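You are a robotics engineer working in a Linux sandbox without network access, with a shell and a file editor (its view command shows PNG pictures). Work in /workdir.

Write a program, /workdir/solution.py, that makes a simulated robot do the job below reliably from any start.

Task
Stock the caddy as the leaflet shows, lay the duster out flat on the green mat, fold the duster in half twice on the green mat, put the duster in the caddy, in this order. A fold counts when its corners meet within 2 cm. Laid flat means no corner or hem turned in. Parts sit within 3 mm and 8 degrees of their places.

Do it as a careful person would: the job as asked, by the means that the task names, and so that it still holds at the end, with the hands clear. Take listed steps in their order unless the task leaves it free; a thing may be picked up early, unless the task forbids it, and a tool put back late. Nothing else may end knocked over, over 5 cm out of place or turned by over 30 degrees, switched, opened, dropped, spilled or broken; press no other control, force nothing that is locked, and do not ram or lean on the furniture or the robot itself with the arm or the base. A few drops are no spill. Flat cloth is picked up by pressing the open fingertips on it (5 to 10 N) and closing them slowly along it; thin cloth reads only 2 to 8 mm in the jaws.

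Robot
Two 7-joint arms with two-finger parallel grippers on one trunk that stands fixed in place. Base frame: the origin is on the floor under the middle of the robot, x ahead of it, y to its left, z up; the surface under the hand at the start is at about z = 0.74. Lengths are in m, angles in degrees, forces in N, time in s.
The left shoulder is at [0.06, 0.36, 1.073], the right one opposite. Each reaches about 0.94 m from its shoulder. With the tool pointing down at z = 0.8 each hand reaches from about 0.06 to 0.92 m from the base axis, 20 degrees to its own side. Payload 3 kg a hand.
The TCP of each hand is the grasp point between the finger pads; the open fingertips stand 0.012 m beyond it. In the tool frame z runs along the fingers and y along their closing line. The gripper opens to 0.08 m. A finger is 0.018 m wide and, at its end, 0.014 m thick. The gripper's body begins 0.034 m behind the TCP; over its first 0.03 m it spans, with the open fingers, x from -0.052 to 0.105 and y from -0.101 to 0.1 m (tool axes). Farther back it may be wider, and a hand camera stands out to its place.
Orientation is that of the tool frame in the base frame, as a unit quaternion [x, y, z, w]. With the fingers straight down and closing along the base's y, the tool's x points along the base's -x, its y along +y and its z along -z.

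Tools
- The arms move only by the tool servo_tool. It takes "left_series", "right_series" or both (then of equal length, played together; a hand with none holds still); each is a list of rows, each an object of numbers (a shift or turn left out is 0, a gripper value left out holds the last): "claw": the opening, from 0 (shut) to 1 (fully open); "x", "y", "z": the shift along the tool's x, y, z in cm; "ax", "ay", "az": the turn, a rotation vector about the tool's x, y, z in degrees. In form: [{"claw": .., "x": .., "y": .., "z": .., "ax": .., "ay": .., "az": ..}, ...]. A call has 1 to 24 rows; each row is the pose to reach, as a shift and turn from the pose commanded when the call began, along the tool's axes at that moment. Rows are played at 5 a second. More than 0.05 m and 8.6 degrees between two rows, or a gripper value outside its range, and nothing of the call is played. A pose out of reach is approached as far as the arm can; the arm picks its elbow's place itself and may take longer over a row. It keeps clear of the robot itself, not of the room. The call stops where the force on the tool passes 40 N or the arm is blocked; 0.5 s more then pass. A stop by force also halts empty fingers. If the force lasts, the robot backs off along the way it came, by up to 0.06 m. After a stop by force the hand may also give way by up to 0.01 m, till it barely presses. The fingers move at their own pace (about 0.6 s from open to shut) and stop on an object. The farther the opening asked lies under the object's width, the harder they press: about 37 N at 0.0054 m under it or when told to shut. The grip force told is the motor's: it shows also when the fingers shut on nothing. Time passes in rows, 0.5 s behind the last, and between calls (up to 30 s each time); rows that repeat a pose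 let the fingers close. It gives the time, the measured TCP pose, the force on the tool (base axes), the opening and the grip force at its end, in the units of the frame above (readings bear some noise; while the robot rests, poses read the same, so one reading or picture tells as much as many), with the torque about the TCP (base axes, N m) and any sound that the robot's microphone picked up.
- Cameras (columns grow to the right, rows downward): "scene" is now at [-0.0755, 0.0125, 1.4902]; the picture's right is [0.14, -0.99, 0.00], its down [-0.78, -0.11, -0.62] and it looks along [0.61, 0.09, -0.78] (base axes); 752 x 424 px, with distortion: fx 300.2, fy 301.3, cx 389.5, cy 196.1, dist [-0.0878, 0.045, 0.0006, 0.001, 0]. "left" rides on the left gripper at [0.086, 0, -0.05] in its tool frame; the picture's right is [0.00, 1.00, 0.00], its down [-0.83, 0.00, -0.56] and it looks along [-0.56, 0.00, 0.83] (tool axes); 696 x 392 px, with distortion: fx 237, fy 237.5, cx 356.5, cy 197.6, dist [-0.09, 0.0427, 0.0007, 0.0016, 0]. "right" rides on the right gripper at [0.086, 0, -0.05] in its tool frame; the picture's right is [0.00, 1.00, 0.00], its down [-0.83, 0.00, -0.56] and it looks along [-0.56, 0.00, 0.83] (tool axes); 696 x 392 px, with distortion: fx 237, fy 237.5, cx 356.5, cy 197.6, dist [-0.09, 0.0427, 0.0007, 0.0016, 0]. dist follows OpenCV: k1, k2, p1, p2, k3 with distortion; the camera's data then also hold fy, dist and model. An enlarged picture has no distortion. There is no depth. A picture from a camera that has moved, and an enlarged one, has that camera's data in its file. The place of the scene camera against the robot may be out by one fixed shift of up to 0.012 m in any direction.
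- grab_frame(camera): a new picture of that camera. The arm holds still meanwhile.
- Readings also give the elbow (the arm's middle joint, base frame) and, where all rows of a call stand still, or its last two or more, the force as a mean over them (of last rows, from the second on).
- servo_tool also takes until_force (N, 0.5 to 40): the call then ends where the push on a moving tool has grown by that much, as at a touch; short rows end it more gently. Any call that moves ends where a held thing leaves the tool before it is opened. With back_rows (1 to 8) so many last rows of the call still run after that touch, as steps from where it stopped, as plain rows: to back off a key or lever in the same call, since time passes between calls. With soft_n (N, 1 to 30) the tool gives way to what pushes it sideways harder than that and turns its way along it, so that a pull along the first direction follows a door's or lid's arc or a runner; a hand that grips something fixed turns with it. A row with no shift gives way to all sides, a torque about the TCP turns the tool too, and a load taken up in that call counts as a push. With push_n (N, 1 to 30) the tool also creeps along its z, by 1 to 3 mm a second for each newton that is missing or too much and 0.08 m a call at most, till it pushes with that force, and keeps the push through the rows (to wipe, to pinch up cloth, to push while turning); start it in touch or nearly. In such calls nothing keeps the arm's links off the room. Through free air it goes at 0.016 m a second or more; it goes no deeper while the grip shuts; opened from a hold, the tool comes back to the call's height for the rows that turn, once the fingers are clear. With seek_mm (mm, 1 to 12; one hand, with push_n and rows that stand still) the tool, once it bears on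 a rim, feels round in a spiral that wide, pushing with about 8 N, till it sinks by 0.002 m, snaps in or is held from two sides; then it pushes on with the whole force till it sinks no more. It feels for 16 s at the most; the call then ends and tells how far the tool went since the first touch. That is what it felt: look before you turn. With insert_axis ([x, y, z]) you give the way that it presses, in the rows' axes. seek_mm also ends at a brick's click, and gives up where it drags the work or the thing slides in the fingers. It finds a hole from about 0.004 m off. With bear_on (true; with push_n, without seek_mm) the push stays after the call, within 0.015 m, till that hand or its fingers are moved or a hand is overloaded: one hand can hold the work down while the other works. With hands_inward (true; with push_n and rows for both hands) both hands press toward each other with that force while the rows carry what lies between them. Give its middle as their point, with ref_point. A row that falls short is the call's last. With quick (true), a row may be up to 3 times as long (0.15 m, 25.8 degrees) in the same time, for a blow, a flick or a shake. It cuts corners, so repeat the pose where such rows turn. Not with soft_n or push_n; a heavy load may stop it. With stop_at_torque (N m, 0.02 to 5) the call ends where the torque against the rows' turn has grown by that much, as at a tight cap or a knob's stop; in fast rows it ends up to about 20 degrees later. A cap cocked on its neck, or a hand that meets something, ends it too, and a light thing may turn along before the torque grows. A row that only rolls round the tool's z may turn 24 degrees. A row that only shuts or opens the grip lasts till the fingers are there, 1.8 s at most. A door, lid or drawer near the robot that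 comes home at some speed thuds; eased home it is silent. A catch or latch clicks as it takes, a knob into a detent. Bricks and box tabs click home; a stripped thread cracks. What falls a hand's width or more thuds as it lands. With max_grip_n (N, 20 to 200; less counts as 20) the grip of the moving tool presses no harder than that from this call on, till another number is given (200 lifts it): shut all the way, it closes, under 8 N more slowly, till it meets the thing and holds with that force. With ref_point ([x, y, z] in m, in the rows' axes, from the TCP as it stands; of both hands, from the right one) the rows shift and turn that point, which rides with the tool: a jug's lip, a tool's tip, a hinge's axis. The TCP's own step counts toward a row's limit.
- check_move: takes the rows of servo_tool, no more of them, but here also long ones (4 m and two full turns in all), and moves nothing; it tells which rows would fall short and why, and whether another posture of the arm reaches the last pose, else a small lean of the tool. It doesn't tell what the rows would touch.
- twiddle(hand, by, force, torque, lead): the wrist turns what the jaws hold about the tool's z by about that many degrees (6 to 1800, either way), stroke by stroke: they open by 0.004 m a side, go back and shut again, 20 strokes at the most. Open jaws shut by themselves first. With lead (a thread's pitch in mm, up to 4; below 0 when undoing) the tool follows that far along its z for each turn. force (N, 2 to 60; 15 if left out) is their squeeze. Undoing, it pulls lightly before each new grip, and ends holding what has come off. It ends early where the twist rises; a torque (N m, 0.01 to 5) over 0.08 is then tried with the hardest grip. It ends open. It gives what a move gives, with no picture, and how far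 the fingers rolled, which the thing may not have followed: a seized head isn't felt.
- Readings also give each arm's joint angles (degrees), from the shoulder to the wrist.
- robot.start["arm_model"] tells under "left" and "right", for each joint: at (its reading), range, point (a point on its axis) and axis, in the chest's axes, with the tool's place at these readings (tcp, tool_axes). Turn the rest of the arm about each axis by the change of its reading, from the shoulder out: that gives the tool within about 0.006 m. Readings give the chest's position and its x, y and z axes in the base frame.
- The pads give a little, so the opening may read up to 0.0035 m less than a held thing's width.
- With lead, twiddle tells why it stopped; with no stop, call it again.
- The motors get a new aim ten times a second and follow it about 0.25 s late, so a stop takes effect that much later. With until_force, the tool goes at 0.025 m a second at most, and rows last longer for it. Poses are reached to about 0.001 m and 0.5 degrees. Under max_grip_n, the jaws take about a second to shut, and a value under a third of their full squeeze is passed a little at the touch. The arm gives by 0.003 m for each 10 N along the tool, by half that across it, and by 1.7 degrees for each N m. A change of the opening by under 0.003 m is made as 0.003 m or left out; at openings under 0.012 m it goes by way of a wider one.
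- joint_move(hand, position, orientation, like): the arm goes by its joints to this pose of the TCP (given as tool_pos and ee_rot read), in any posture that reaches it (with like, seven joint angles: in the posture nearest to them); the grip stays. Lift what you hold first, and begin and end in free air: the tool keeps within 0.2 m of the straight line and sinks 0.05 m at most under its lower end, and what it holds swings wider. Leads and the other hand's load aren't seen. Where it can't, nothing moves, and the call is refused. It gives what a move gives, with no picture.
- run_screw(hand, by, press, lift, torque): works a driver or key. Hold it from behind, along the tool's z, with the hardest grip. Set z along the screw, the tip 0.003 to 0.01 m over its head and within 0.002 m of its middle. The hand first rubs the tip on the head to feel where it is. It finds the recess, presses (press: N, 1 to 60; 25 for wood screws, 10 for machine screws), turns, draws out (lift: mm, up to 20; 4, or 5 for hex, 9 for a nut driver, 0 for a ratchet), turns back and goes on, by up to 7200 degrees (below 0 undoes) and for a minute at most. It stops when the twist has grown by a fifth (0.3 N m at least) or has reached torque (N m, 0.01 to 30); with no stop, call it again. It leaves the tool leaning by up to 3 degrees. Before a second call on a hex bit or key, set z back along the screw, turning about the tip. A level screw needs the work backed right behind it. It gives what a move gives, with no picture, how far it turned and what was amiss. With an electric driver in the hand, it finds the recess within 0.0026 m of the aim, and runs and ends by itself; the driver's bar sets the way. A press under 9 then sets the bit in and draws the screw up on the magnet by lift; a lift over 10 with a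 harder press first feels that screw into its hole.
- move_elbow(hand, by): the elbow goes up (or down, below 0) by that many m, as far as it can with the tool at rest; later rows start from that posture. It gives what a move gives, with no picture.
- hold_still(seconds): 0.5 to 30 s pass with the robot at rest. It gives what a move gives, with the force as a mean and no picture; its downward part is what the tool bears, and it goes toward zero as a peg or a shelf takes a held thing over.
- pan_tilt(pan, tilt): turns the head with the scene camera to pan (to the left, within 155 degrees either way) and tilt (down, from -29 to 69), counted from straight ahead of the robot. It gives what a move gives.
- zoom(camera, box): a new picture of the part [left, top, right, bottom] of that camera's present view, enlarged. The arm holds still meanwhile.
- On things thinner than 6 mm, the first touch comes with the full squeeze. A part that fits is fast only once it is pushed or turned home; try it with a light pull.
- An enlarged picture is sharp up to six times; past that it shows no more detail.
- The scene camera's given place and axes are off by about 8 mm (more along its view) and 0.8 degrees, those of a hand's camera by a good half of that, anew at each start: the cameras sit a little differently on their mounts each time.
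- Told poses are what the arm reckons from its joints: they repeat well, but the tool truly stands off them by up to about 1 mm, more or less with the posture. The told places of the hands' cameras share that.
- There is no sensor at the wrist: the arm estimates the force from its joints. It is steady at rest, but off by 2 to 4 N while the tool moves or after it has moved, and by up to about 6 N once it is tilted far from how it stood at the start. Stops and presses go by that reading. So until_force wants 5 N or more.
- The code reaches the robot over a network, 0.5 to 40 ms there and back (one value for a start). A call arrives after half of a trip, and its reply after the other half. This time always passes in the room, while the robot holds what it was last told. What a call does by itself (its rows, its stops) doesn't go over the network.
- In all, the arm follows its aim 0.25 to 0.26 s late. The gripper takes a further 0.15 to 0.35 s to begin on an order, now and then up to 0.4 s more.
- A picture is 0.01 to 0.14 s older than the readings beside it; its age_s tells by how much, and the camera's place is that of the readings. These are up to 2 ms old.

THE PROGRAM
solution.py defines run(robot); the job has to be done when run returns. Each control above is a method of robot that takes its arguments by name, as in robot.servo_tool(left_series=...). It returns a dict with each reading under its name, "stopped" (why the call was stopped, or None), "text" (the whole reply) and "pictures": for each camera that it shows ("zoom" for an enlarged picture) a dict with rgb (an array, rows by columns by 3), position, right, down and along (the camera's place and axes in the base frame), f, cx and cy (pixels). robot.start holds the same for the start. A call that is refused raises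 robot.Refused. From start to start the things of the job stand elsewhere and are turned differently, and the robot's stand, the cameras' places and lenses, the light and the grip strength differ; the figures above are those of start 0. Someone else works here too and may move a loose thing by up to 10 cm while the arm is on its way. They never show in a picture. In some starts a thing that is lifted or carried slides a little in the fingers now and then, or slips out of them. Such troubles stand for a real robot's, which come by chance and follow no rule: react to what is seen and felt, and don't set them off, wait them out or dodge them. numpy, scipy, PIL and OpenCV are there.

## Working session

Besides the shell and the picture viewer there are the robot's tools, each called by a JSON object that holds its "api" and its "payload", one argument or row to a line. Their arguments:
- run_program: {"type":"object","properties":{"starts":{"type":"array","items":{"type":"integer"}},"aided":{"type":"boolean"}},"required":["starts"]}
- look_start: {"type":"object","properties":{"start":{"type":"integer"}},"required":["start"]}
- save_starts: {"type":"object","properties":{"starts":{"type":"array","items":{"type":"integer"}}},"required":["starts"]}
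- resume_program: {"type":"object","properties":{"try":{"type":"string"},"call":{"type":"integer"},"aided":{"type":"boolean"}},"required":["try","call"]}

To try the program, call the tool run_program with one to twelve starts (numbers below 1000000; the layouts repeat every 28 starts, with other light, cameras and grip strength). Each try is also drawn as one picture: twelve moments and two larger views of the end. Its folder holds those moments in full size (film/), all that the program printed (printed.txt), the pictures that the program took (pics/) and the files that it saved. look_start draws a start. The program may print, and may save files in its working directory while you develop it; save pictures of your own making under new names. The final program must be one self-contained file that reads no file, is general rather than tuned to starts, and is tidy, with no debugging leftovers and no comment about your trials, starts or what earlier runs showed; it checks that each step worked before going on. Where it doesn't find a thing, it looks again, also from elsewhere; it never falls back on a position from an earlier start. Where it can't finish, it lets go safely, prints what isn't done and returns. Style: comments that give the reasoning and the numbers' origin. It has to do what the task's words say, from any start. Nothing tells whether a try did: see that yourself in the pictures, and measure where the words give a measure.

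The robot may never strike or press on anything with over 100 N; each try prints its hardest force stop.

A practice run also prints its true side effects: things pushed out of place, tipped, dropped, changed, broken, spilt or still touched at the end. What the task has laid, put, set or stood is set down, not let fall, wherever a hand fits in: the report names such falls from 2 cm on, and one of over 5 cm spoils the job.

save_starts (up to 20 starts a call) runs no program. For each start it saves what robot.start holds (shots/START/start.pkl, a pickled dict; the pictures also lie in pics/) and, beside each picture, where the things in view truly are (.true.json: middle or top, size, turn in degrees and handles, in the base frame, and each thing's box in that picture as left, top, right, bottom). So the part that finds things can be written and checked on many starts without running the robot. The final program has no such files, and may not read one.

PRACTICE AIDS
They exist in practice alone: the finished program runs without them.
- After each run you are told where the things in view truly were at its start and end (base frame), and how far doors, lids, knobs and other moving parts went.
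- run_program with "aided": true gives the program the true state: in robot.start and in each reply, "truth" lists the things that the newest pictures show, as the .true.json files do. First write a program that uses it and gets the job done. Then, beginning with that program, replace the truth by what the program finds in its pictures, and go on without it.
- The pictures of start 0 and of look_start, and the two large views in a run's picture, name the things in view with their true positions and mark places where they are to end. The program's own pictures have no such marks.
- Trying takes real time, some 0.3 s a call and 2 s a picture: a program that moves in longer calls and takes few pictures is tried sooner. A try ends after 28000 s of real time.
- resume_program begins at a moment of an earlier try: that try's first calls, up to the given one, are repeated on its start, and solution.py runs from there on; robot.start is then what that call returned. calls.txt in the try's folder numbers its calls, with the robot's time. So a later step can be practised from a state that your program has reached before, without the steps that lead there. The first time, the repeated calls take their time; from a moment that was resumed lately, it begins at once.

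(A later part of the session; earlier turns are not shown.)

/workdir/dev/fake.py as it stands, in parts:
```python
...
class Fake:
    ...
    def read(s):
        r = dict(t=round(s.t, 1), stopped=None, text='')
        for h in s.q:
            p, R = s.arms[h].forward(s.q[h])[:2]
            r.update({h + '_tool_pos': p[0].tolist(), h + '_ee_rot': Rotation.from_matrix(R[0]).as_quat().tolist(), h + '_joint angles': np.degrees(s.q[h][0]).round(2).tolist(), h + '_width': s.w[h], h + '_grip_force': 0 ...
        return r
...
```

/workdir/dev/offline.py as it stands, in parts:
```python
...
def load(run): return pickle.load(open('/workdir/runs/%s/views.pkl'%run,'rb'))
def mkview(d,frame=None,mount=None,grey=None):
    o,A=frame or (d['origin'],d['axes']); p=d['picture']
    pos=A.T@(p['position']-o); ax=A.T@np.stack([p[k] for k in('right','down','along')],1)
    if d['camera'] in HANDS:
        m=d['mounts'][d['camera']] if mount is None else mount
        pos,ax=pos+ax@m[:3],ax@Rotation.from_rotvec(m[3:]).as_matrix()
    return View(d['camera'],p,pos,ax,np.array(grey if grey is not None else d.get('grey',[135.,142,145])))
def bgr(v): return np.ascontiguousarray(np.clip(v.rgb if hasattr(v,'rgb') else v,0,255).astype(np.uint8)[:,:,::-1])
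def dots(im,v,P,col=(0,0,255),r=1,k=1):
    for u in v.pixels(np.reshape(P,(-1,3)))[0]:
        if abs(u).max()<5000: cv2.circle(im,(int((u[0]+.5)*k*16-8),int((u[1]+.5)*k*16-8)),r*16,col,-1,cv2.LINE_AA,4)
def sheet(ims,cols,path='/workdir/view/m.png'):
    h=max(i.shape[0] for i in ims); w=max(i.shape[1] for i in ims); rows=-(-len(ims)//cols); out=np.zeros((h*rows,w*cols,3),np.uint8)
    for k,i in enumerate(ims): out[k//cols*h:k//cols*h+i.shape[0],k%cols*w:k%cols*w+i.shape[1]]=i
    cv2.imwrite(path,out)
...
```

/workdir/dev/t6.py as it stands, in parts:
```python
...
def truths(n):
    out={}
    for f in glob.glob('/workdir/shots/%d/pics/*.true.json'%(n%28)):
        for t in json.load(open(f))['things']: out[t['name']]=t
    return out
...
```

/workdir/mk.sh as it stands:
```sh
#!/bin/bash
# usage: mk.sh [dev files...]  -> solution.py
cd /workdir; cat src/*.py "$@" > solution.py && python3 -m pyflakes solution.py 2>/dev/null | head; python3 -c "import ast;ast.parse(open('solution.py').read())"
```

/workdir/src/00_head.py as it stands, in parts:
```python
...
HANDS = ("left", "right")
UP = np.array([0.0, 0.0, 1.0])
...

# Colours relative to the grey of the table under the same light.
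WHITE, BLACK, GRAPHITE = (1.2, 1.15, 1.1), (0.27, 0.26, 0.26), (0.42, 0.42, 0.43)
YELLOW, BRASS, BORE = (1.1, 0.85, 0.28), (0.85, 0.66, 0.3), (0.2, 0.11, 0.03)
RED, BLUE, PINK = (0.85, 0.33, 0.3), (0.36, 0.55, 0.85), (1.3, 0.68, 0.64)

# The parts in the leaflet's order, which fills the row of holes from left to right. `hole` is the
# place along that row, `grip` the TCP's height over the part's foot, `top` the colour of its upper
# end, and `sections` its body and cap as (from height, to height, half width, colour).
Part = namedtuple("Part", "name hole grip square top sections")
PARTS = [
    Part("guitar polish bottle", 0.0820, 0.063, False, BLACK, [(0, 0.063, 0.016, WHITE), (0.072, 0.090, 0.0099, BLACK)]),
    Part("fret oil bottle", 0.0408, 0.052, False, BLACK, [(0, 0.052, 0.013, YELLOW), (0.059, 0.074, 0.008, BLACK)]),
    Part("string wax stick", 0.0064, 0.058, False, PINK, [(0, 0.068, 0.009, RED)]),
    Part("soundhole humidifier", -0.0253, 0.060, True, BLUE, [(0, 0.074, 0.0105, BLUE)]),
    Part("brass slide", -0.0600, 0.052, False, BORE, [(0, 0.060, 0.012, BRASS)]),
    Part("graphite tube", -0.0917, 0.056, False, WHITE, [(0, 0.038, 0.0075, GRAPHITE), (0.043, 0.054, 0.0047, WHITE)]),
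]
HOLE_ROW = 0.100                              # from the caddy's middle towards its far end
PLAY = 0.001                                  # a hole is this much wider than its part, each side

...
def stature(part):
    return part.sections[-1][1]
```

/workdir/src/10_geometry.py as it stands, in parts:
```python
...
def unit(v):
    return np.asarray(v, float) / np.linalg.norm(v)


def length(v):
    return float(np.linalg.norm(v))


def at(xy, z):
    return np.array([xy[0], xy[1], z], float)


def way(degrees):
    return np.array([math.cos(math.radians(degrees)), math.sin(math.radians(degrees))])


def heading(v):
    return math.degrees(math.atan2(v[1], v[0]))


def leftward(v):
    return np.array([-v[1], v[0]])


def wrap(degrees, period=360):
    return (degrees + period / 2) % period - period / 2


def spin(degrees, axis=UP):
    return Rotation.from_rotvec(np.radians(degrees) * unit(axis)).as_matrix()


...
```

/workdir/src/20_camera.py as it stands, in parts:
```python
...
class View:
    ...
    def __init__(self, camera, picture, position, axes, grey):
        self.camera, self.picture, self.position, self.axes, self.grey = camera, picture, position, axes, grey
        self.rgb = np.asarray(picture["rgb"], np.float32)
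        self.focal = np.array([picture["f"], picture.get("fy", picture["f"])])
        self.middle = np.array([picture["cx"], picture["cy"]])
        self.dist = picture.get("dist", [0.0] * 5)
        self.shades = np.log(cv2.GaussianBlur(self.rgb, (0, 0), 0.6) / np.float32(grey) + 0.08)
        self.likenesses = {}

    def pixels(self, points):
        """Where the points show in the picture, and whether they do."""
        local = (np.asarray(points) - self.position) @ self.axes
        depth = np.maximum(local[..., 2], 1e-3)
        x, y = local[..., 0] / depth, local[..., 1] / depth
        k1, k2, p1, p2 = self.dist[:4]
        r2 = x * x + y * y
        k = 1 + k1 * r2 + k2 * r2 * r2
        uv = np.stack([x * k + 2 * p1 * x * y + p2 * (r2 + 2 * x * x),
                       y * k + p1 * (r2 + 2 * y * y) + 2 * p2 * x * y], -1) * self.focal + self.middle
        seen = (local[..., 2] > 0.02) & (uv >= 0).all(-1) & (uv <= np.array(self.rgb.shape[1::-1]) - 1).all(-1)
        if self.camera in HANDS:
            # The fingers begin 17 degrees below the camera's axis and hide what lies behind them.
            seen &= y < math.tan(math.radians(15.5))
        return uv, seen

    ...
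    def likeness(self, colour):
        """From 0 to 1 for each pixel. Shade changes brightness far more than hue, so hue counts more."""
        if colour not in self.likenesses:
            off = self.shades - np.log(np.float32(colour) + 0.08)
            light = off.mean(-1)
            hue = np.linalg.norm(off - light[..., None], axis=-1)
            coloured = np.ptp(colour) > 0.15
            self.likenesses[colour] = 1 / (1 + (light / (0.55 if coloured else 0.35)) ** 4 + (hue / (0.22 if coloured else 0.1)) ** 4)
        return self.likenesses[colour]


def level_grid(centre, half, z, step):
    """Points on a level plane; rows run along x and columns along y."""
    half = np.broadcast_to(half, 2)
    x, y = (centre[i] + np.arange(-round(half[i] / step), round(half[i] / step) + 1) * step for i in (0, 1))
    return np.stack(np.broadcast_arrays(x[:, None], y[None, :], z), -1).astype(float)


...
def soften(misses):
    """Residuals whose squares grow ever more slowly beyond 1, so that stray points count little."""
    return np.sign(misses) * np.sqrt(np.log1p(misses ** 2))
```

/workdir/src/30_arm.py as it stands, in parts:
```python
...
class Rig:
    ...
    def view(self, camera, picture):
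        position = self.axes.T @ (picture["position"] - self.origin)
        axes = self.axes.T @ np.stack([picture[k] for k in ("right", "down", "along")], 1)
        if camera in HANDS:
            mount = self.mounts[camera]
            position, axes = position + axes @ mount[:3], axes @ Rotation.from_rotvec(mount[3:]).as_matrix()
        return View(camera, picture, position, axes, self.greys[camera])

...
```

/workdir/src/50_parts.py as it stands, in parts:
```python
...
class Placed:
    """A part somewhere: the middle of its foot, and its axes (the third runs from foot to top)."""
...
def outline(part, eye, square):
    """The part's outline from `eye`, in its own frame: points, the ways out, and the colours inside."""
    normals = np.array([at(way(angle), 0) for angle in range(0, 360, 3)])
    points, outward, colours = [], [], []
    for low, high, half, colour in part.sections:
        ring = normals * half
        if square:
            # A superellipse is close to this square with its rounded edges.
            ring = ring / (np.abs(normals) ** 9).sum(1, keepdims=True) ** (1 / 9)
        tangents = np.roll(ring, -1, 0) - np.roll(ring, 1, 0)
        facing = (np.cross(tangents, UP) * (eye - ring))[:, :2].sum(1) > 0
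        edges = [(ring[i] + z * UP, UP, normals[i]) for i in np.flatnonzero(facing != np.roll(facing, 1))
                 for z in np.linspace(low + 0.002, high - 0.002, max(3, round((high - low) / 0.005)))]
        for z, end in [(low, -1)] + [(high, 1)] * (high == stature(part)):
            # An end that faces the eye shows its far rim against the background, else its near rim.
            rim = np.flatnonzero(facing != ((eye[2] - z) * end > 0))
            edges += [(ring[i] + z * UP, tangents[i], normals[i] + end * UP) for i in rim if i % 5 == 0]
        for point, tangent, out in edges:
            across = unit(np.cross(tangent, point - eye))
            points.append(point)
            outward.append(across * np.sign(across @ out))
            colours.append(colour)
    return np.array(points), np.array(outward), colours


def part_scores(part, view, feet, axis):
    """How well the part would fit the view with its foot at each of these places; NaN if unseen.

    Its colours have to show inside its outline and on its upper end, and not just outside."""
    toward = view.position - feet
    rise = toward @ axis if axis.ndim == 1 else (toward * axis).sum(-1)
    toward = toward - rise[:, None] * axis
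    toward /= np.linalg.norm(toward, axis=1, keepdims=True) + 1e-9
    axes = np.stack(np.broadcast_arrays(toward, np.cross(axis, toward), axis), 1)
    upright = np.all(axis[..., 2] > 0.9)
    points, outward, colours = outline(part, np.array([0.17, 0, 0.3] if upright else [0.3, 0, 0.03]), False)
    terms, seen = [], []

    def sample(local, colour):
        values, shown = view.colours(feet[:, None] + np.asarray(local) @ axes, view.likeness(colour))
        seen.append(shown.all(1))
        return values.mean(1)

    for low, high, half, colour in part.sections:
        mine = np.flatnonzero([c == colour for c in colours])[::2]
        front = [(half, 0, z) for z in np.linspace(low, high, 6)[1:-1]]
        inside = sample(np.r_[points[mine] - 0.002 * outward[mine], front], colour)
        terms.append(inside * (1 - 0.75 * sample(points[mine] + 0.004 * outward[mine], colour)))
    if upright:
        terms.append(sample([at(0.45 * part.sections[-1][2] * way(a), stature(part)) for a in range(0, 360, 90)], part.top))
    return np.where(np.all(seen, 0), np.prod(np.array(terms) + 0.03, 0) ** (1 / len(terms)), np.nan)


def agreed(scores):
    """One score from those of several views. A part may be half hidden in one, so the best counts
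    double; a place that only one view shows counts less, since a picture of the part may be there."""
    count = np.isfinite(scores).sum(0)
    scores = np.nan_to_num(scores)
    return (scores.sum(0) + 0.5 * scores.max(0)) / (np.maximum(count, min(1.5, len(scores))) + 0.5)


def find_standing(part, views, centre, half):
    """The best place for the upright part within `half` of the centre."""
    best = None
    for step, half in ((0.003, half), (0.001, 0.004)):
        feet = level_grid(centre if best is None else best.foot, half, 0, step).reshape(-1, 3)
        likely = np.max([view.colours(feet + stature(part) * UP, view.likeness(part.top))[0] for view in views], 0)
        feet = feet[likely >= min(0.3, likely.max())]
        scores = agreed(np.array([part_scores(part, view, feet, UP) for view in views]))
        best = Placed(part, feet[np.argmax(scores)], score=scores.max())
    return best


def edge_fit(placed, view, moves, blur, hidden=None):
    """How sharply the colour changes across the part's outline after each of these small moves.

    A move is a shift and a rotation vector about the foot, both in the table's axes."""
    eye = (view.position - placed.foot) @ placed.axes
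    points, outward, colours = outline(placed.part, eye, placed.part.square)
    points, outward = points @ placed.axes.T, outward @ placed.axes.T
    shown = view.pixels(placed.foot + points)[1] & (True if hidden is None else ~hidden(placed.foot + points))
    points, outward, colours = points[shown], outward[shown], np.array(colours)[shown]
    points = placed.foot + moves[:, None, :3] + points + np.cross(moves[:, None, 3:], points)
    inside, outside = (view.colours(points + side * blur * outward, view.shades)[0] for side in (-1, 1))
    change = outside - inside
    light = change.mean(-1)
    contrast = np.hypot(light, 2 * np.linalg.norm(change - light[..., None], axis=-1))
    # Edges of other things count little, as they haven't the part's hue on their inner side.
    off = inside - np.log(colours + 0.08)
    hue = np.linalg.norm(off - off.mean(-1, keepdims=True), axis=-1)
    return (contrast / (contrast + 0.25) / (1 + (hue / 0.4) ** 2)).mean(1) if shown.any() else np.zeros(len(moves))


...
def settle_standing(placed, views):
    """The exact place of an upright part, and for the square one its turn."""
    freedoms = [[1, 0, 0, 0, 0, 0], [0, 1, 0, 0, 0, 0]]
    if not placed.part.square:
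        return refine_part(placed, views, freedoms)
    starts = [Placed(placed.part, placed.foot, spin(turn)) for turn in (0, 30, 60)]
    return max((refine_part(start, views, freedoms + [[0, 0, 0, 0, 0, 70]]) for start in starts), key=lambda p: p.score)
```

View /workdir/view/m.png

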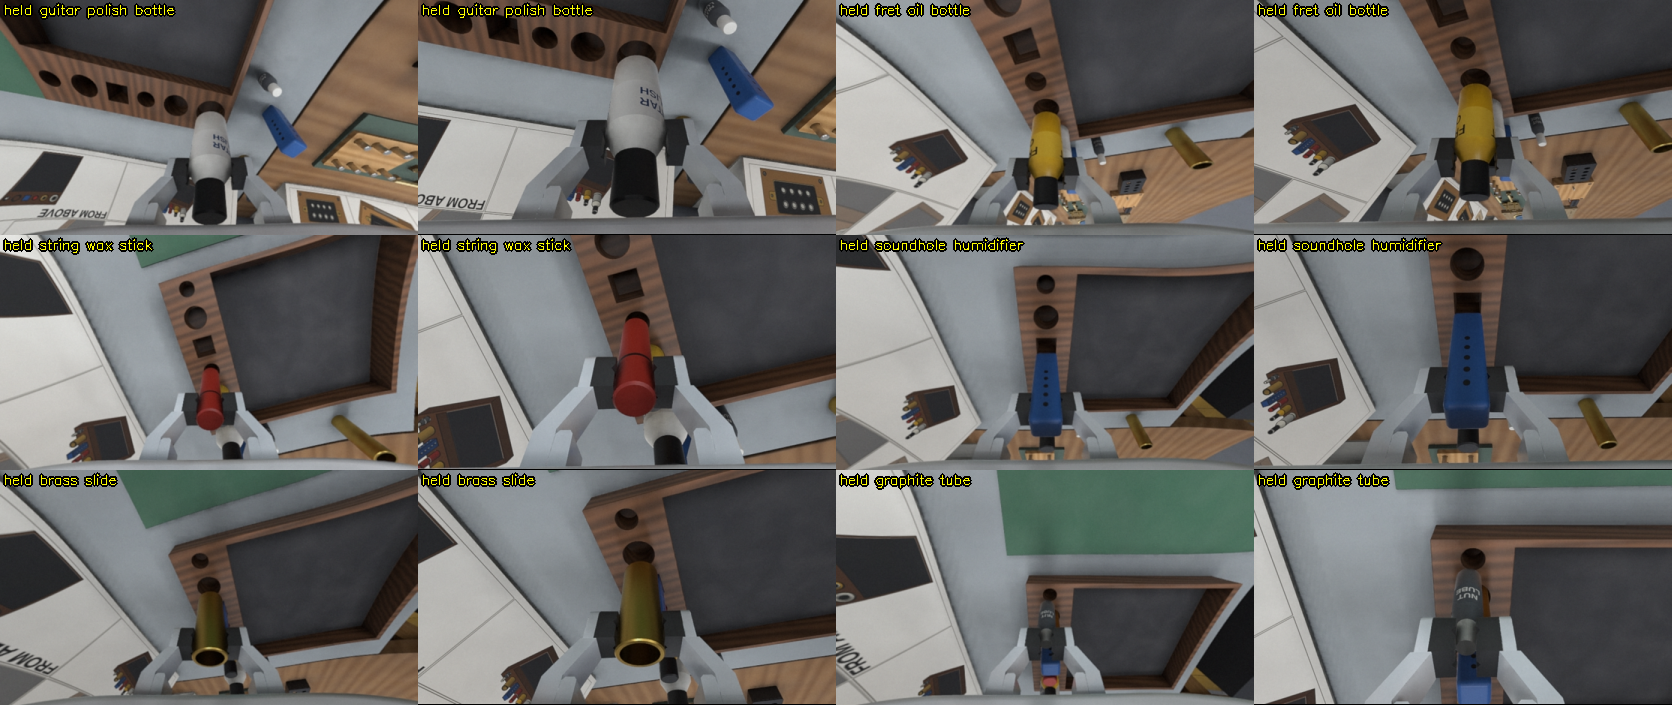

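```bash
cd /workdir && grep -A7 "^brass slide cost" runs/023_start14/log.txt | cut -c1-330; grep -A8 "^graphite tube cost" runs/023_start4/log.txt | cut -c1-330; tail -22 runs/023_start14/calls.txt | head -12 | cut -c1-200
```

```text
brass slide cost 2.7 sides -60 -90 lean 0
  shut t 171.0 real 174 left [-0.0301  0.4558  0.0528] F [1.7 0.6 0. ] w 0.0234 g 41.1 q [-38.8, 21.1, 4.4, 140.8, -4.5, 17.9, 89.6]
   call 86 servo_tool stopped: stopped in row 4 (left hand): the held thing left the tool; the commanded pose is now the measured one | t: 172.2 left_tool_pos: [0.4586, 0.6232, 0.8467] left_ee_rot: [0.866, -0.501, 0.001, 0.002] left_ft_force: [0.6, 0.3, -0.2] left_moment: [0.03, 0.11, -0.21] left_width: 0.0 left_grip_force: 27.7
  over t 175.2 real 177 left [0.1103 0.2457 0.1022] F [ 1.3 -0.5 -1.1] w 0.0 g 28.0 q [-22.4, 21.5, 15.9, 129.0, -11.3, 30.7, 92.2]
  in hand [-139.2279  210.5816  -50.2   ] tilt 0
LOST
{'name': 'brass slide', 'centre': [0.459, 0.624, 0.77], 'size': [0.024, 0.024, 0.06], 'yaw': -161.0, 'tilt': 0, 'foot_top_z': [0.74, 0.8]}
graphite tube cost 1.9 sides 52 -120 lean -10
graphite tube cost 1.9 sides -62 -90 lean 10
      moved pole piece [1.007, 0.021, 0.76] -> [0.984, -0.002, 0.76] 0 t 168.3
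      moved pole piece [1.007, 0.021, 0.76] -> [1.019, -0.037, 0.76] 0 t 168.3
      moved pole piece [1.007, 0.021, 0.76] -> [1.03, 0.045, 0.76] 0 t 168.3
      moved pole piece [1.007, 0.021, 0.76] -> [1.042, -0.014, 0.76] 0 t 168.3
      moved pole piece [1.007, 0.021, 0.76] -> [0.984, -0.002, 0.76] 0 t 168.3
      moved pole piece [1.007, 0.021, 0.76] -> [1.019, -0.037, 0.76] 0 t 168.3
      moved pole piece [1.007, 0.021, 0.76] -> [1.03, 0.045, 0.76] 0 t 168.3
      moved pole piece [1.007, 0.021, 0.76] -> [1.042, -0.014, 0.76] 0 t 168.3
88 175.2 s grab_frame
89 175.2 s zoom
90 175.3 s grab_frame
91 177.9 s servo_tool
92 177.9 s grab_frame
93 183.8 s servo_tool
94 186.3 s servo_tool
95 186.4 s grab_frame
96 186.4 s zoom
97 187.9 s servo_tool
98 190.1 s servo_tool
99 191.4 s servo_tool
```

```bash
cd /workdir && python3 - <<'EOF'
p='src/50_parts.py'; s=open(p).read()
a=s.index('def part_scores'); b=s.index('def agreed')
s=s[:a]+'''def contrast(inside, outside):
    """From 0 to 1: how much two sets of shades differ. A change of hue counts double."""
    change = outside - inside
    light = change.mean(-1)
    size = np.hypot(light, 2 * np.linalg.norm(change - light[..., None], axis=-1))
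    return size / (size + 0.25)


def part_scores(part, view, feet, axis):
    """How well the part would fit the view with its foot at each of these places; NaN if unseen.

    Its colours have to show on its front and on its upper end, and have to end at its outline."""
    axis = np.broadcast_to(axis, feet.shape)
    toward = view.position - feet
    toward = toward - (toward * axis).sum(-1, keepdims=True) * axis
    toward /= np.linalg.norm(toward, axis=1, keepdims=True) + 1e-9
    axes = np.stack([toward, np.cross(axis, toward), axis], 1)
    upright = axis[0, 2] > 0.9
    points, outward, colours = outline(part, np.array([0.17, 0, 0.3] if upright else [0.3, 0, 0.03]), False)
    terms, seen = [], []

    def sample(local, image):
        values, shown = view.colours(feet[:, None] + np.asarray(local) @ axes, image)
        seen.append(shown.all(1))
        return values

    for low, high, half, colour in part.sections:
        # Near the foot and towards their sides, the glossy parts take on the grey of the table.
        front = [at(half * way(angle), z) for angle in (-35, 0, 35) for z in np.linspace(max(low, 0.015), high, 6)[1:-1]]
        mine = np.flatnonzero([c == colour for c in colours])[::2]
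        inside, outside = (sample(points[mine] + step * outward[mine], view.shades) for step in (-0.0025, 0.003))
        terms += [sample(front, view.likeness(colour)).mean(1), contrast(inside, outside).mean(1) / 0.75,
                  1 - 0.8 * sample(points[mine] + 0.003 * outward[mine], view.likeness(colour)).mean(1) * (colour != WHITE)]
    if upright:
        top = [at(0.6 * part.sections[-1][2] * way(angle), stature(part)) for angle in range(0, 360, 60)]
        terms.append(sample(top, view.likeness(part.top)).mean(1))
    return np.where(np.all(seen, 0), np.prod(terms, 0) ** (2 / len(terms)), np.nan)


'''+s[b:]
a=s.index('    change = outside - inside\n    light = change.mean(-1)\n    contrast = np.hypot'); b=s.index('    # Edges of other things')
s=s[:a]+s[b:]
s=s.replace("(contrast / (contrast + 0.25) / (1 + (hue / 0.4) ** 2))","(contrast(inside, outside) / (1 + (hue / 0.4) ** 2))")
open(p,'w').write(s)
p='src/00_head.py'; s=open(p).read()
s=s.replace("RED, BLUE, PINK = (0.85, 0.33, 0.3), (0.36, 0.55, 0.85), (1.3, 0.68, 0.64)","RED, BLUE = (0.85, 0.33, 0.3), (0.36, 0.55, 0.85)\nLIT_BLACK, LIT_WHITE, LIT_RED, LIT_BLUE = (0.4, 0.4, 0.4), (1.55, 1.5, 1.45), (1.3, 0.62, 0.58), (0.55, 0.8, 1.2)")
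s=s.replace("False, BLACK, [","False, LIT_BLACK, [").replace("False, PINK","False, LIT_RED").replace("True, BLUE","True, LIT_BLUE").replace("False, WHITE, [","False, LIT_WHITE, [")
open(p,'w').write(s)
EOF
./mk.sh && cat > dev/t9.py <<'EOF'
exec(open('/workdir/dev/t6.py').read().split('for n in')[0])
runs=sys.argv[1:]
for run in runs:
    D=load(run); n=int(run.split('start')[1]); tr=truths(n)
    Z=[d for d in D if d['tag']=='survey' and 'dist' not in d['picture']][:3]; V=[mkview(d) for d in Z]; o,A=Z[0]['origin'],Z[0]['axes']
    for d in Z:
        for t in d['truth'] or []: tr[t['name']]=t
    print(run)
    for p in PARTS:
        c=(np.array(tr[p.name]['centre'])-o)@A; c[2]=0
        t0=time.time(); f=find_standing(p,V,[0.04,0.37],[0.24,0.19]); t1=time.time(); r=settle_standing(f,V)
        feet=level_grid([0.04,0.37],[0.24,0.19],0,0.003).reshape(-1,3); feet=feet[np.linalg.norm(feet-c,axis=1)>0.025]
        likely=np.max([v.colours(feet+stature(p)*UP,v.likeness(p.top))[0] for v in V],0); feet=feet[likely>0.3]
        sc=agreed(np.array([part_scores(p,v,feet,UP) for v in V])) if len(feet) else np.zeros(1)
        print('  %-22s %.2f false %.2f'%(p.name,f.score,sc.max()),(f.foot-c)[:2]*1000,(r.foot-c)[:2]*1000,'%.2f'%r.score,[round(float(part_scores(p,v,f.foot[None],UP)[0]),2) for v in V],'%.1f s'%(t1-t0), round(wrap(heading(A@r.axes[:,0])-tr[p.name]['yaw'],90),1) if p.square and p.name in tr else '')
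EOF
python3 dev/t9.py 023_start0 023_start4 023_start14 023_start19
```

```text
023_start0
  guitar polish bottle   0.81 false 0.43 [-0.7  0.6] [-1.5 -0. ] 0.33 [0.81, 0.81, 0.81] 0.7 s 
  fret oil bottle        0.79 false 0.14 [0.1 0.7] [2.9 1. ] 0.23 [0.72, 0.82, 0.8] 0.5 s 
  string wax stick       0.78 false 0.13 [-3.7  1.1] [-1.2 -0.7] 0.28 [0.9, 0.71, 0.67] 0.2 s 
  soundhole humidifier   0.99 false 0.29 [-0.9  0.5] [-3.  -0.1] 0.29 [1.01, 0.98, 0.98] 0.2 s -3.5
  brass slide            0.43 false 0.17 [-2.9  0.2] [-3.9 -4.3] 0.21 [0.6, 0.48, 0.12] 0.2 s 
  graphite tube          0.85 false 0.43 [-0.8  0.4] [-1.4  0.3] 0.37 [0.86, 0.88, 0.79] 1.1 s 
023_start4
  guitar polish bottle   0.78 false 0.43 [-0.5  1.7] [-0.   1.2] 0.42 [0.81, 0.74, 0.78] 0.8 s 
  fret oil bottle        0.63 false 0.12 [0.1 1.8] [-1.5  1.6] 0.31 [0.75, 0.66, 0.41] 0.5 s 
  string wax stick       0.89 false 0.14 [-0.2  2.1] [0.1 2.2] 0.30 [0.62, 0.98, 1.01] 0.2 s 
  soundhole humidifier   0.93 false 0.13 [0.1 1.3] [0.2 1.3] 0.35 [0.97, 0.83, 0.96] 0.2 s -6.6
  brass slide            0.52 false 0.16 [-1.4  1. ] [-1.1  1.3] 0.28 [0.71, 0.15, 0.6] 0.2 s 
  graphite tube          0.85 false 0.28 [-0.6  1. ] [-0.3  1.2] 0.48 [0.82, 0.78, 0.92] 1.0 s 
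023_start14
  guitar polish bottle   0.63 false 0.44 [2.9 0.7] [0.9 1.3] 0.30 [0.7, 0.56, 0.59] 0.8 s 
  fret oil bottle        0.47 false 0.12 [3.  2.7] [2.2 2.2] 0.21 [0.38, 0.58, 0.39] 0.6 s 
  string wax stick       0.79 false 0.11 [2.  2.7] [ 2.1 -0.1] 0.24 [0.84, 0.83, 0.68] 0.3 s 
  soundhole humidifier   0.92 false 0.18 [0.9 1.7] [-0.7  1.5] 0.24 [0.95, 0.87, 0.91] 0.2 s 15.5
  brass slide            0.35 false 0.25 [-0.  -0.3] [ 1.6 -2.2] 0.18 [0.48, 0.36, 0.14] 0.2 s 
  graphite tube          0.81 false 0.36 [1.9 1.7] [1.4 1.5] 0.32 [0.82, 0.81, 0.78] 0.8 s 
023_start19
  guitar polish bottle   0.75 false 0.46 [ 0.8 -0.1] [ 0.1 -0.1] 0.28 [0.68, 0.71, 0.81] 0.7 s 
  fret oil bottle        0.34 false 0.13 [0.8 3.9] [1.5 1.6] 0.20 [0.49, 0.43, 0.02] 0.5 s 
  string wax stick       0.76 false 0.12 [-1.3  3. ] [1.1 0.6] 0.27 [0.86, 0.69, 0.68] 0.2 s 
  soundhole humidifier   0.86 false 0.13 [0.8 0.9] [0.1 0.5] 0.26 [0.83, 0.96, 0.73] 0.2 s 13.6
  brass slide            0.47 false 0.25 [-1.2  4. ] [1.9 1. ] 0.23 [0.68, 0.51, 0.13] 0.2 s 
  graphite tube          0.83 false 0.44 [-0.2  0.9] [0.  0.6] 0.37 [0.82, 0.88, 0.75] 0.9 s 
```

```bash
cd /workdir && cat > dev/t10.py <<'EOF'
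exec(open('/workdir/dev/offline.py').read())
np.set_printoptions(precision=1,suppress=True,linewidth=200)
ims=[]
for run in sys.argv[1:]:
    D=load(run)
    for p in PARTS:
        d=[d for d in D if d['tag']=='hover '+p.name and 'dist' not in d['picture']][-1]; v=mkview(d)
        t=[t for t in d['truth'] if t['name']==p.name][0]; c=(np.array(t['centre'])-d['origin'])@d['axes']; c[2]=0
        f=find_standing(p,[v],c,0.02); r=settle_standing(f,[v])
        print(run,'%-22s %.2f'%(p.name,f.score),(f.foot-c)[:2]*1000,(r.foot-c)[:2]*1000,'%.2f'%r.score, round(wrap(heading(d['axes']@r.axes[:,0])-t['yaw'],90),1) if p.square else '')
        im=bgr(v); pts=outline(p,(v.position-r.foot)@r.axes,p.square)[0]@r.axes.T+r.foot; dots(im,v,pts)
        ims.append(im[:,210:486].copy())
sheet(ims,6)
EOF
python3 dev/t10.py 023_start0 023_start14 023_start19
```

```text
023_start0 guitar polish bottle   0.78 [-1.  1.] [-2.4 -0.4] 0.62 
023_start0 fret oil bottle        0.95 [ 0. -1.] [-1.9 -0.4] 0.55 
023_start0 string wax stick       0.30 [-9. -1.] [-1.1  0.4] 0.51 
023_start0 soundhole humidifier   1.02 [0. 0.] [-0.6 -2.9] 0.61 1.6
023_start0 brass slide            0.91 [-3.  0.] [-2.5 -0.5] 0.47 
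023_start0 graphite tube          0.77 [-2.  1.] [-2.4 -0.6] 0.51 
023_start14 guitar polish bottle   0.67 [ 4. -1.] [1.8 0.9] 0.59 
023_start14 fret oil bottle        0.73 [5. 0.] [2.1 0.1] 0.53 
023_start14 string wax stick       0.93 [0. 4.] [0.6 2.6] 0.44 
023_start14 soundhole humidifier   0.86 [ 2. -1.] [3.4 2.4] 0.61 -0.0
023_start14 brass slide            0.85 [0. 0.] [-0.9  1.4] 0.51 
023_start14 graphite tube          0.90 [ 0. -2.] [ 0.5 -1.4] 0.60 
023_start19 guitar polish bottle   0.83 [3. 1.] [0.4 0.1] 0.55 
023_start19 fret oil bottle        0.90 [2. 1.] [ 0.5 -0.5] 0.54 
023_start19 string wax stick       0.27 [-7. -5.] [ 1.8 -0.1] 0.48 
023_start19 soundhole humidifier   0.97 [-3.  1.] [-0.5 -0.1] 0.60 -0.4
023_start19 brass slide            0.00 [-8. -3.] [1.1 0.7] 0.39 
023_start19 graphite tube          0.82 [1. 0.] [ 0.1 -0.1] 0.52 
```

View /workdir/view/m.png

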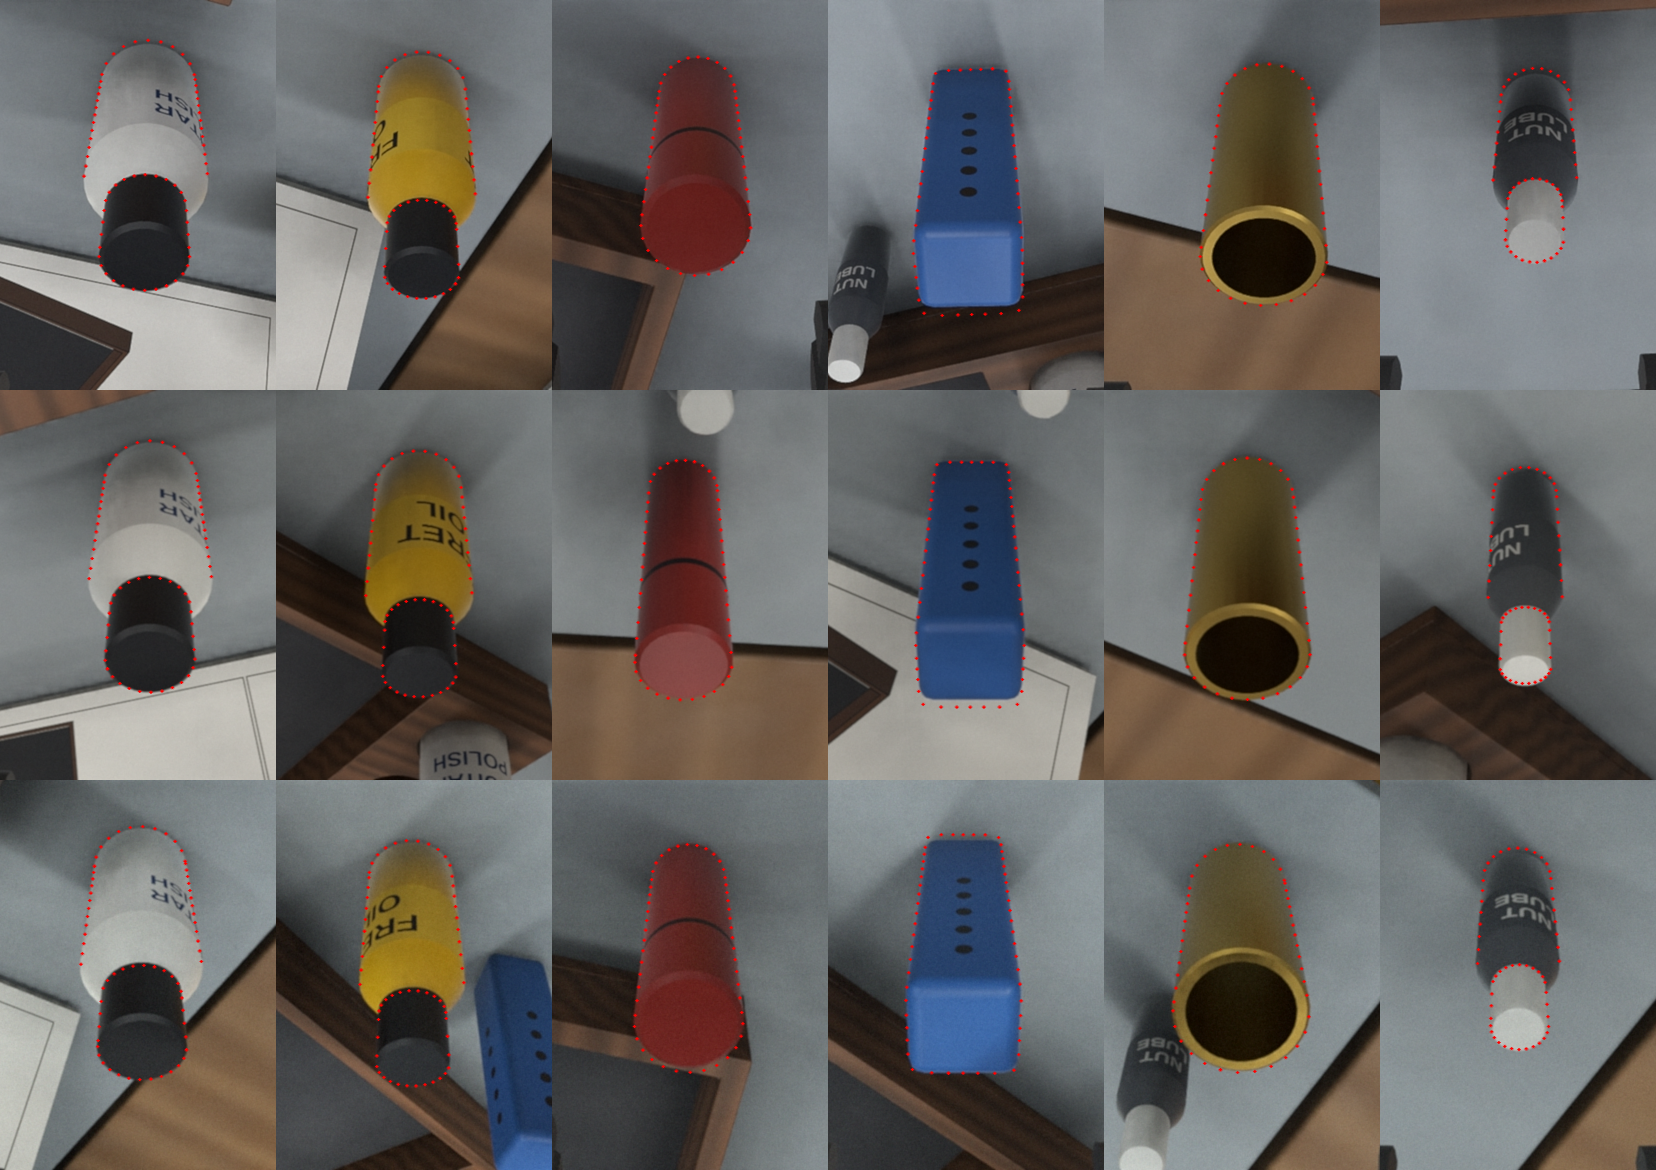

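```bash
cd /workdir && python3 - <<'EOF'
p='src/50_parts.py'; s=open(p).read()
a=s.index('def contrast'); b=s.index('def part_scores')
s=s[:a]+'''def difference(a, b):
    """How much two sets of shades differ. A change of hue counts double."""
    light = (b - a).mean(-1)
    return np.hypot(light, 2 * np.linalg.norm(b - a - light[..., None], axis=-1))


def contrast(a, b):
    """From 0 to 1; a half for shades that differ by a quarter."""
    return 1 - 0.25 / (difference(a, b) + 0.25)


'''+s[b:]
s=s.replace('''        edges = [(ring[i] + z * UP, UP, normals[i]) for i in np.flatnonzero(facing != np.roll(facing, 1))
                 for z in np.linspace(low + 0.002, high - 0.002, max(3, round((high - low) / 0.005)))]
''','''        edges = [(ring[i] + z * UP, UP, normals[i]) for i in np.flatnonzero(facing != np.roll(facing, 1))
                 for z in np.linspace(low + 0.003, high - 0.003, max(3, round((high - low) / 0.005)))]
''')
s=s.replace('''            edges += [(ring[i] + z * UP, tangents[i], normals[i] + end * UP) for i in rim if i % 5 == 0]
''','''            bevel = (0.0008 if square else 0.0003) * (z == 0 or end > 0)
            edges += [(ring[i] + z * UP - bevel * (normals[i] + end * UP), tangents[i], normals[i] + end * UP)
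                      for i in rim if i % 4 == 0]
''')
a=s.index('def edge_fit')
s=s[:a]+'''def edges_of(placed, view):
    """The part's outline in this view: points from its foot and the ways out, in the table's axes."""
    points, outward, _ = outline(placed.part, (view.position - placed.foot) @ placed.axes, placed.part.square)
    points, outward = points @ placed.axes.T, outward @ placed.axes.T
    shown = view.pixels(placed.foot + points)[1]
    return points[shown], outward[shown]


def shifted(placed, move):
    """The part after a shift and a turn (a rotation vector) about its foot."""
    return Placed(placed.part, placed.foot + move[:3], Rotation.from_rotvec(move[3:]).as_matrix() @ placed.axes)


def fit_part(placed, views, freedoms, reaches=(0.003, 0.002, 0.0015, 0.001, 0.001)):
    """Draw the part's outline onto the nearest edges in the views.

    Each freedom is a move of the size that is to be expected. The score tells the share of the
    outline that has found an edge."""
    freedoms, gone = np.array(freedoms, float), np.zeros(len(freedoms))
    for reach in reaches:
        slopes, offsets, weights = [], [], []
        for view in views:
            points, outward = edges_of(placed, view)
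            steps = np.linspace(-reach, reach, 41)
            blur = max(reach / 5, 1.2 * length(placed.foot - view.position) / view.focal[0])
            inside, outside = (view.colours(placed.foot + points[:, None] + outward[:, None] * (steps + side)[:, None], view.shades)[0]
                               for side in (-blur, blur))
            strength = difference(inside, outside)
            best = np.argmax(strength * (1 - 0.5 * (steps / reach) ** 2), 1)
            slopes.append(np.c_[outward, np.cross(points, outward)] @ freedoms.T)
            offsets.append(steps[best])
            weights.append(np.clip(strength[np.arange(len(best)), best] / 0.15 - 0.3, 0, 1))
        slopes, offsets, weights = map(np.concatenate, (slopes, offsets, weights))
        if len(offsets) < 20:
            return Placed(placed.part, placed.foot, placed.axes)
        x = least_squares(lambda x: np.r_[0.5 * weights * soften((slopes @ x - offsets) / (reach / 4)), gone + x], 0 * gone).x
        placed, gone = shifted(placed, x @ freedoms), gone + x
    placed.score = np.mean(weights * (np.abs(slopes @ x - offsets) < 0.0005))
    return placed


def settle_standing(placed, views):
    """The exact place of an upright part, and for the square one its turn."""
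    freedoms = np.diag([0.005, 0.005, 0.0005, 0, 0, 0.3])[[0, 1, 2, 5] if placed.part.square else [0, 1, 2]]
    starts = [Placed(placed.part, placed.foot, spin(turn)) for turn in range(0, 90, 18 if placed.part.square else 90)]
    return max((fit_part(start, views, freedoms) for start in starts), key=lambda fitted: fitted.score)
'''
s=s.replace('''        top = [at(0.6 * part.sections[-1][2] * way(angle), stature(part)) for angle in range(0, 360, 60)]
        terms.append(sample(top, view.likeness(part.top)).mean(1))''','''        # The upper end may catch the light or lie in the hand's shadow.
        top = [at(0.6 * half * way(angle), high) for angle in range(0, 360, 60)]
        terms.append(0.1 + 0.9 * np.maximum(*(sample(top, view.likeness(shade)).mean(1) for shade in part.top)))''')
s=s.replace('''        likely = np.max([view.colours(feet + stature(part) * UP, view.likeness(part.top))[0] for view in views], 0)''',
'''        likely = np.max([view.colours(feet + stature(part) * UP, view.likeness(shade))[0] for view in views for shade in part.top], 0)''')
open(p,'w').write(s)
p='src/00_head.py'; s=open(p).read()
a=s.index('# Colours relative'); b=s.index('HOLE_ROW =')
s=s[:a]+'''# Colours relative to the grey of the table under the same light.
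WHITE, BLACK, GRAPHITE = (1.2, 1.15, 1.1), (0.27, 0.26, 0.26), (0.42, 0.42, 0.43)
YELLOW, BRASS, RED, BLUE = (1.1, 0.85, 0.28), (0.8, 0.63, 0.3), (0.8, 0.3, 0.27), (0.33, 0.5, 0.8)
BLACK_TOP, WHITE_TOP = (BLACK, (0.48, 0.48, 0.48)), (WHITE, (1.6, 1.55, 1.5))
RED_TOP, BLUE_TOP, BORE = (RED, (1.3, 0.68, 0.64)), (BLUE, (0.6, 0.85, 1.25)), ((0.19, 0.11, 0.03), (0.2, 0.17, 0.11))

# The parts in the leaflet's order, which fills the row of holes from left to right. `hole` is the
# place along that row, `grip` the TCP's height over the part's foot, `top` the colours of its upper
# end, and `sections` its body and cap as (from height, to height, half width, colour).
Part = namedtuple("Part", "name hole grip square top sections")
PARTS = [
    Part("guitar polish bottle", 0.0820, 0.063, False, BLACK_TOP, [(0, 0.063, 0.016, WHITE), (0.072, 0.090, 0.0099, BLACK)]),
    Part("fret oil bottle", 0.0408, 0.052, False, BLACK_TOP, [(0, 0.052, 0.013, YELLOW), (0.059, 0.074, 0.008, BLACK)]),
    Part("string wax stick", 0.0064, 0.058, False, RED_TOP, [(0, 0.068, 0.009, RED)]),
    Part("soundhole humidifier", -0.0253, 0.060, True, BLUE_TOP, [(0, 0.074, 0.0105, BLUE)]),
    Part("brass slide", -0.0600, 0.052, False, BORE, [(0, 0.060, 0.012, BRASS)]),
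    Part("graphite tube", -0.0917, 0.056, False, WHITE_TOP, [(0, 0.038, 0.0075, GRAPHITE), (0.043, 0.054, 0.0047, WHITE)]),
]
'''+s[b:]
open(p,'w').write(s)
p='src/20_camera.py'; s=open(p).read()
s=s.replace('''        self.likenesses = {}
''','''        self.likenesses = {}
        # A hand's fingers begin 17 degrees below its camera's axis and hide what lies behind them.
        self.free = 15.5 if camera in HANDS else 89
''')
s=s.replace('''        if self.camera in HANDS:
            # The fingers begin 17 degrees below the camera's axis and hide what lies behind them.
            seen &= y < math.tan(math.radians(15.5))
        return uv, seen''','''        return uv, seen & (y < math.tan(math.radians(self.free)))''')
s=s.replace("coloured = np.ptp(colour) > 0.15","coloured = np.ptp(colour) > 0.2 * max(colour)")
open(p,'w').write(s)
EOF
sed -i 's/v.likeness(p.top))\[0\] for v in V\]/v.likeness(sh))[0] for v in V for sh in p.top]/' dev/t9.py
./mk.sh; python3 dev/t9.py 023_start0 023_start4 023_start14 023_start19 | cut -c1-120
cat > dev/t11.py <<'EOF'
exec(open('/workdir/dev/offline.py').read())
np.set_printoptions(precision=2,suppress=True,linewidth=200)
# residuals of the outline by region with x, y, z free
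R={}
for run in sys.argv[1:]:
    D=load(run)
    for p in PARTS:
        d=[d for d in D if d['tag']=='hover '+p.name and 'dist' not in d['picture']][-1]; v=mkview(d)
        t=[t for t in d['truth'] if t['name']==p.name][0]; c=(np.array(t['centre'])-d['origin'])@d['axes']; c[2]=0
        f=find_standing(p,[v],c,0.02); r=settle_standing(f,[v]); r2=fit_part(r,[v],np.diag([.005,.005,.005,0,0,.3])[[0,1,2,5]])
        u=unit((v.position-c)[:2]); pts,out=edges_of(r2,v); steps=np.linspace(-.001,.001,41)
        a,b=(v.colours(r2.foot+pts[:,None]+out[:,None]*(steps+s)[:,None],v.shades)[0] for s in(-.0003,.0003)); off=steps[np.argmax(difference(a,b),1)]*1000
        z=pts[:,2]; H=stature(p); grp=[z<0.001,(z>0.002)&(z<p.sections[0][1]-0.002),abs(z-p.sections[-1][0])<1e-4,(z>p.sections[-1][0]+.002)&(z<H-.002),z>H-0.001]
        R.setdefault(p.name,[]).append([np.median(off[g]) for g in grp]+[r2.foot[2]*1000,(r.foot-c)[:2]@u*1000,(r.foot-c)[:2]@leftward(u)*1000,f.score,r.score])
for k,v in R.items(): print(k); print(np.array(v))
EOF
python3 dev/t11.py 023_start0 023_start4 023_start14 023_start19
```

```text
023_start0
  guitar polish bottle   0.80 false 0.42 [-0.7  0.6] [-1.3 -0. ] 0.80 [0.81, 0.8, 0.79] 0.9 s 
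  fret oil bottle        0.79 false 0.13 [0.1 0.7] [0.2 0.7] 0.95 [0.73, 0.83, 0.8] 0.6 s 
  string wax stick       0.71 false 0.17 [-2.7  1.1] [-2.2 -0.5] 1.00 [0.8, 0.62, 0.67] 0.6 s 
  soundhole humidifier   0.99 false 0.32 [-0.9 -0.5] [-1.3  0.1] 1.00 [1.01, 0.97, 0.97] 0.2 s -0.0
  brass slide            0.50 false 0.37 [-2.9  0.2] [-2.4  0.2] 0.96 [0.67, 0.57, 0.18] 0.3 s 
  graphite tube          0.86 false 0.44 [-0.8  0.4] [-1.6  0.2] 0.96 [0.86, 0.89, 0.8] 1.3 s 
023_start4
  guitar polish bottle   0.79 false 0.42 [-0.5  1.7] [-0.1  1.1] 0.88 [0.79, 0.78, 0.78] 1.0 s 
  fret oil bottle        0.66 false 0.13 [0.1 1.8] [0.3 0.9] 0.99 [0.8, 0.65, 0.45] 0.7 s 
  string wax stick       0.93 false 0.29 [-0.2  2.1] [-0.   1.8] 1.00 [0.92, 0.89, 0.97] 0.6 s 
  soundhole humidifier   0.93 false 0.20 [0.1 1.3] [0.8 1.1] 1.00 [0.95, 0.89, 0.95] 0.2 s 4.1
  brass slide            0.59 false 0.34 [-1.4  1. ] [-0.6  0.7] 0.91 [0.75, 0.31, 0.65] 0.4 s 
  graphite tube          0.85 false 0.35 [-0.6  1. ] [-0.7  1.2] 0.97 [0.82, 0.77, 0.93] 1.3 s 
023_start14
  guitar polish bottle   0.63 false 0.46 [1.9 0.7] [1.1 1.2] 0.74 [0.69, 0.58, 0.58] 1.2 s 
  fret oil bottle        0.50 false 0.12 [3.  4.7] [1.4 3.2] 0.97 [0.51, 0.68, 0.21] 1.0 s 
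  string wax stick       0.92 false 0.27 [1.  1.7] [2.1 1.7] 1.00 [0.91, 0.92, 0.94] 0.6 s 
  soundhole humidifier   0.95 false 0.30 [0.9 1.7] [2.  1.6] 0.98 [0.97, 0.92, 0.94] 0.3 s -6.0
  brass slide            0.46 false 0.39 [-0.  -1.3] [ 0.8 -0.1] 0.93 [0.56, 0.45, 0.32] 0.5 s 
  graphite tube          0.80 false 0.41 [1.9 1.7] [0.9 1.4] 1.00 [0.82, 0.81, 0.77] 1.3 s 
023_start19
  guitar polish bottle   0.73 false 0.46 [ 0.8 -0.1] [ 0.1 -0.2] 0.75 [0.68, 0.7, 0.77] 1.0 s 
  fret oil bottle        0.43 false 0.13 [0.8 3.9] [1.  4.4] 0.84 [0.63, 0.55, 0.02] 0.9 s 
  string wax stick       0.74 false 0.16 [-0.3  3. ] [0.2 0.9] 1.00 [0.85, 0.58, 0.73] 0.7 s 
  soundhole humidifier   0.86 false 0.18 [-0.2  0.9] [0.1 1.2] 0.98 [0.88, 0.98, 0.68] 0.3 s 9.5
  brass slide            0.55 false 0.43 [-1.2  4. ] [-0.3  1. ] 0.99 [0.72, 0.6, 0.24] 0.4 s 
  graphite tube          0.83 false 0.44 [-0.2  0.9] [0.  0.5] 0.99 [0.82, 0.88, 0.75] 1.2 s 
guitar polish bottle
[[-0.2   0.15  0.4  -0.12  0.    0.5   1.95 -0.16  0.88  0.97]
 [-0.27  0.1   0.65 -0.05  0.05  0.42 -0.58 -0.55  0.84  0.88]
 [-0.17  0.05  0.28 -0.1   0.05  1.11 -1.16 -1.29  0.8   0.95]
 [-0.2   0.15  0.45 -0.12  0.08  1.16 -0.22  0.13  0.86  0.81]]
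fret oil bottle
[[-0.1   0.05  0.3  -0.15  0.1   0.01  1.55 -0.39  1.02  0.99]
 [-0.2   0.08  0.65  0.    0.05  0.05 -0.35 -0.02  0.9   0.87]
 [-0.1   0.1   0.35  0.03  0.1   1.87 -0.68 -1.83  0.8   0.89]
 [-0.15  0.1   0.45 -0.07  0.08  1.06 -0.31  0.02  0.87  0.97]]
string wax stick
[[ 0.05 -0.05   nan -0.05  0.05  1.47  1.14 -0.64  0.88  0.98]
 [ 0.05 -0.1    nan -0.1   0.03  0.5  -1.07  0.06  0.99  1.  ]
 [ 0.05 -0.15   nan -0.15  0.08  1.41 -2.14  0.74  0.96  1.  ]
 [ 0.05 -0.05   nan -0.05  0.15  2.73 -0.87  0.51  0.5   0.94]]
soundhole humidifier
[[ 0.05 -0.1    nan -0.1   0.2   1.11 -1.8  -0.14  1.01  0.9 ]
 [ 0.08 -0.1    nan -0.1   0.35  0.9  -0.43  0.95  0.96  0.92]
 [ 0.1  -0.1    nan -0.1   0.35  0.82 -2.8  -0.55  0.98  0.98]
 [ 0.08 -0.1    nan -0.1   0.25  1.73 -0.52  0.05  0.95  0.9 ]]
brass slide
[[  0.     0.03    nan   0.03   0.    -2.5    0.36  -2.57   0.95   0.81]
 [  0.05  -0.05    nan  -0.05   0.03  -1.41  -0.92   0.06   0.9    0.91]
 [  0.    -0.03    nan  -0.03   0.03  -1.61  -1.06  -0.11   0.91   0.89]
 [ -0.32   0.15    nan   0.15  -0.03   0.79   9.85 -36.53   0.05   0.2 ]]
graphite tube
[[-0.12  0.15  0.35  0.    0.1   0.04  0.3  -2.37  0.76  0.81]
 [ 0.15 -0.12  0.05 -0.17  0.08  2.81 -0.43  0.01  0.91  0.76]
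 [-0.25 -0.2   0.55  0.05  0.1   2.95 -0.27 -1.22  0.9   0.68]
 [ 0.   -0.05  0.15 -0.07  0.12  3.15  0.2   0.27  0.81  0.65]]
numpy/_core/fromnumeric.py:3860: RuntimeWarning: Mean of empty slice.
  return _methods._mean(a, axis=axis, dtype=dtype,
numpy/_core/_methods.py:144: RuntimeWarning: invalid value encountered in scalar divide
  ret = ret.dtype.type(ret / rcount)
```

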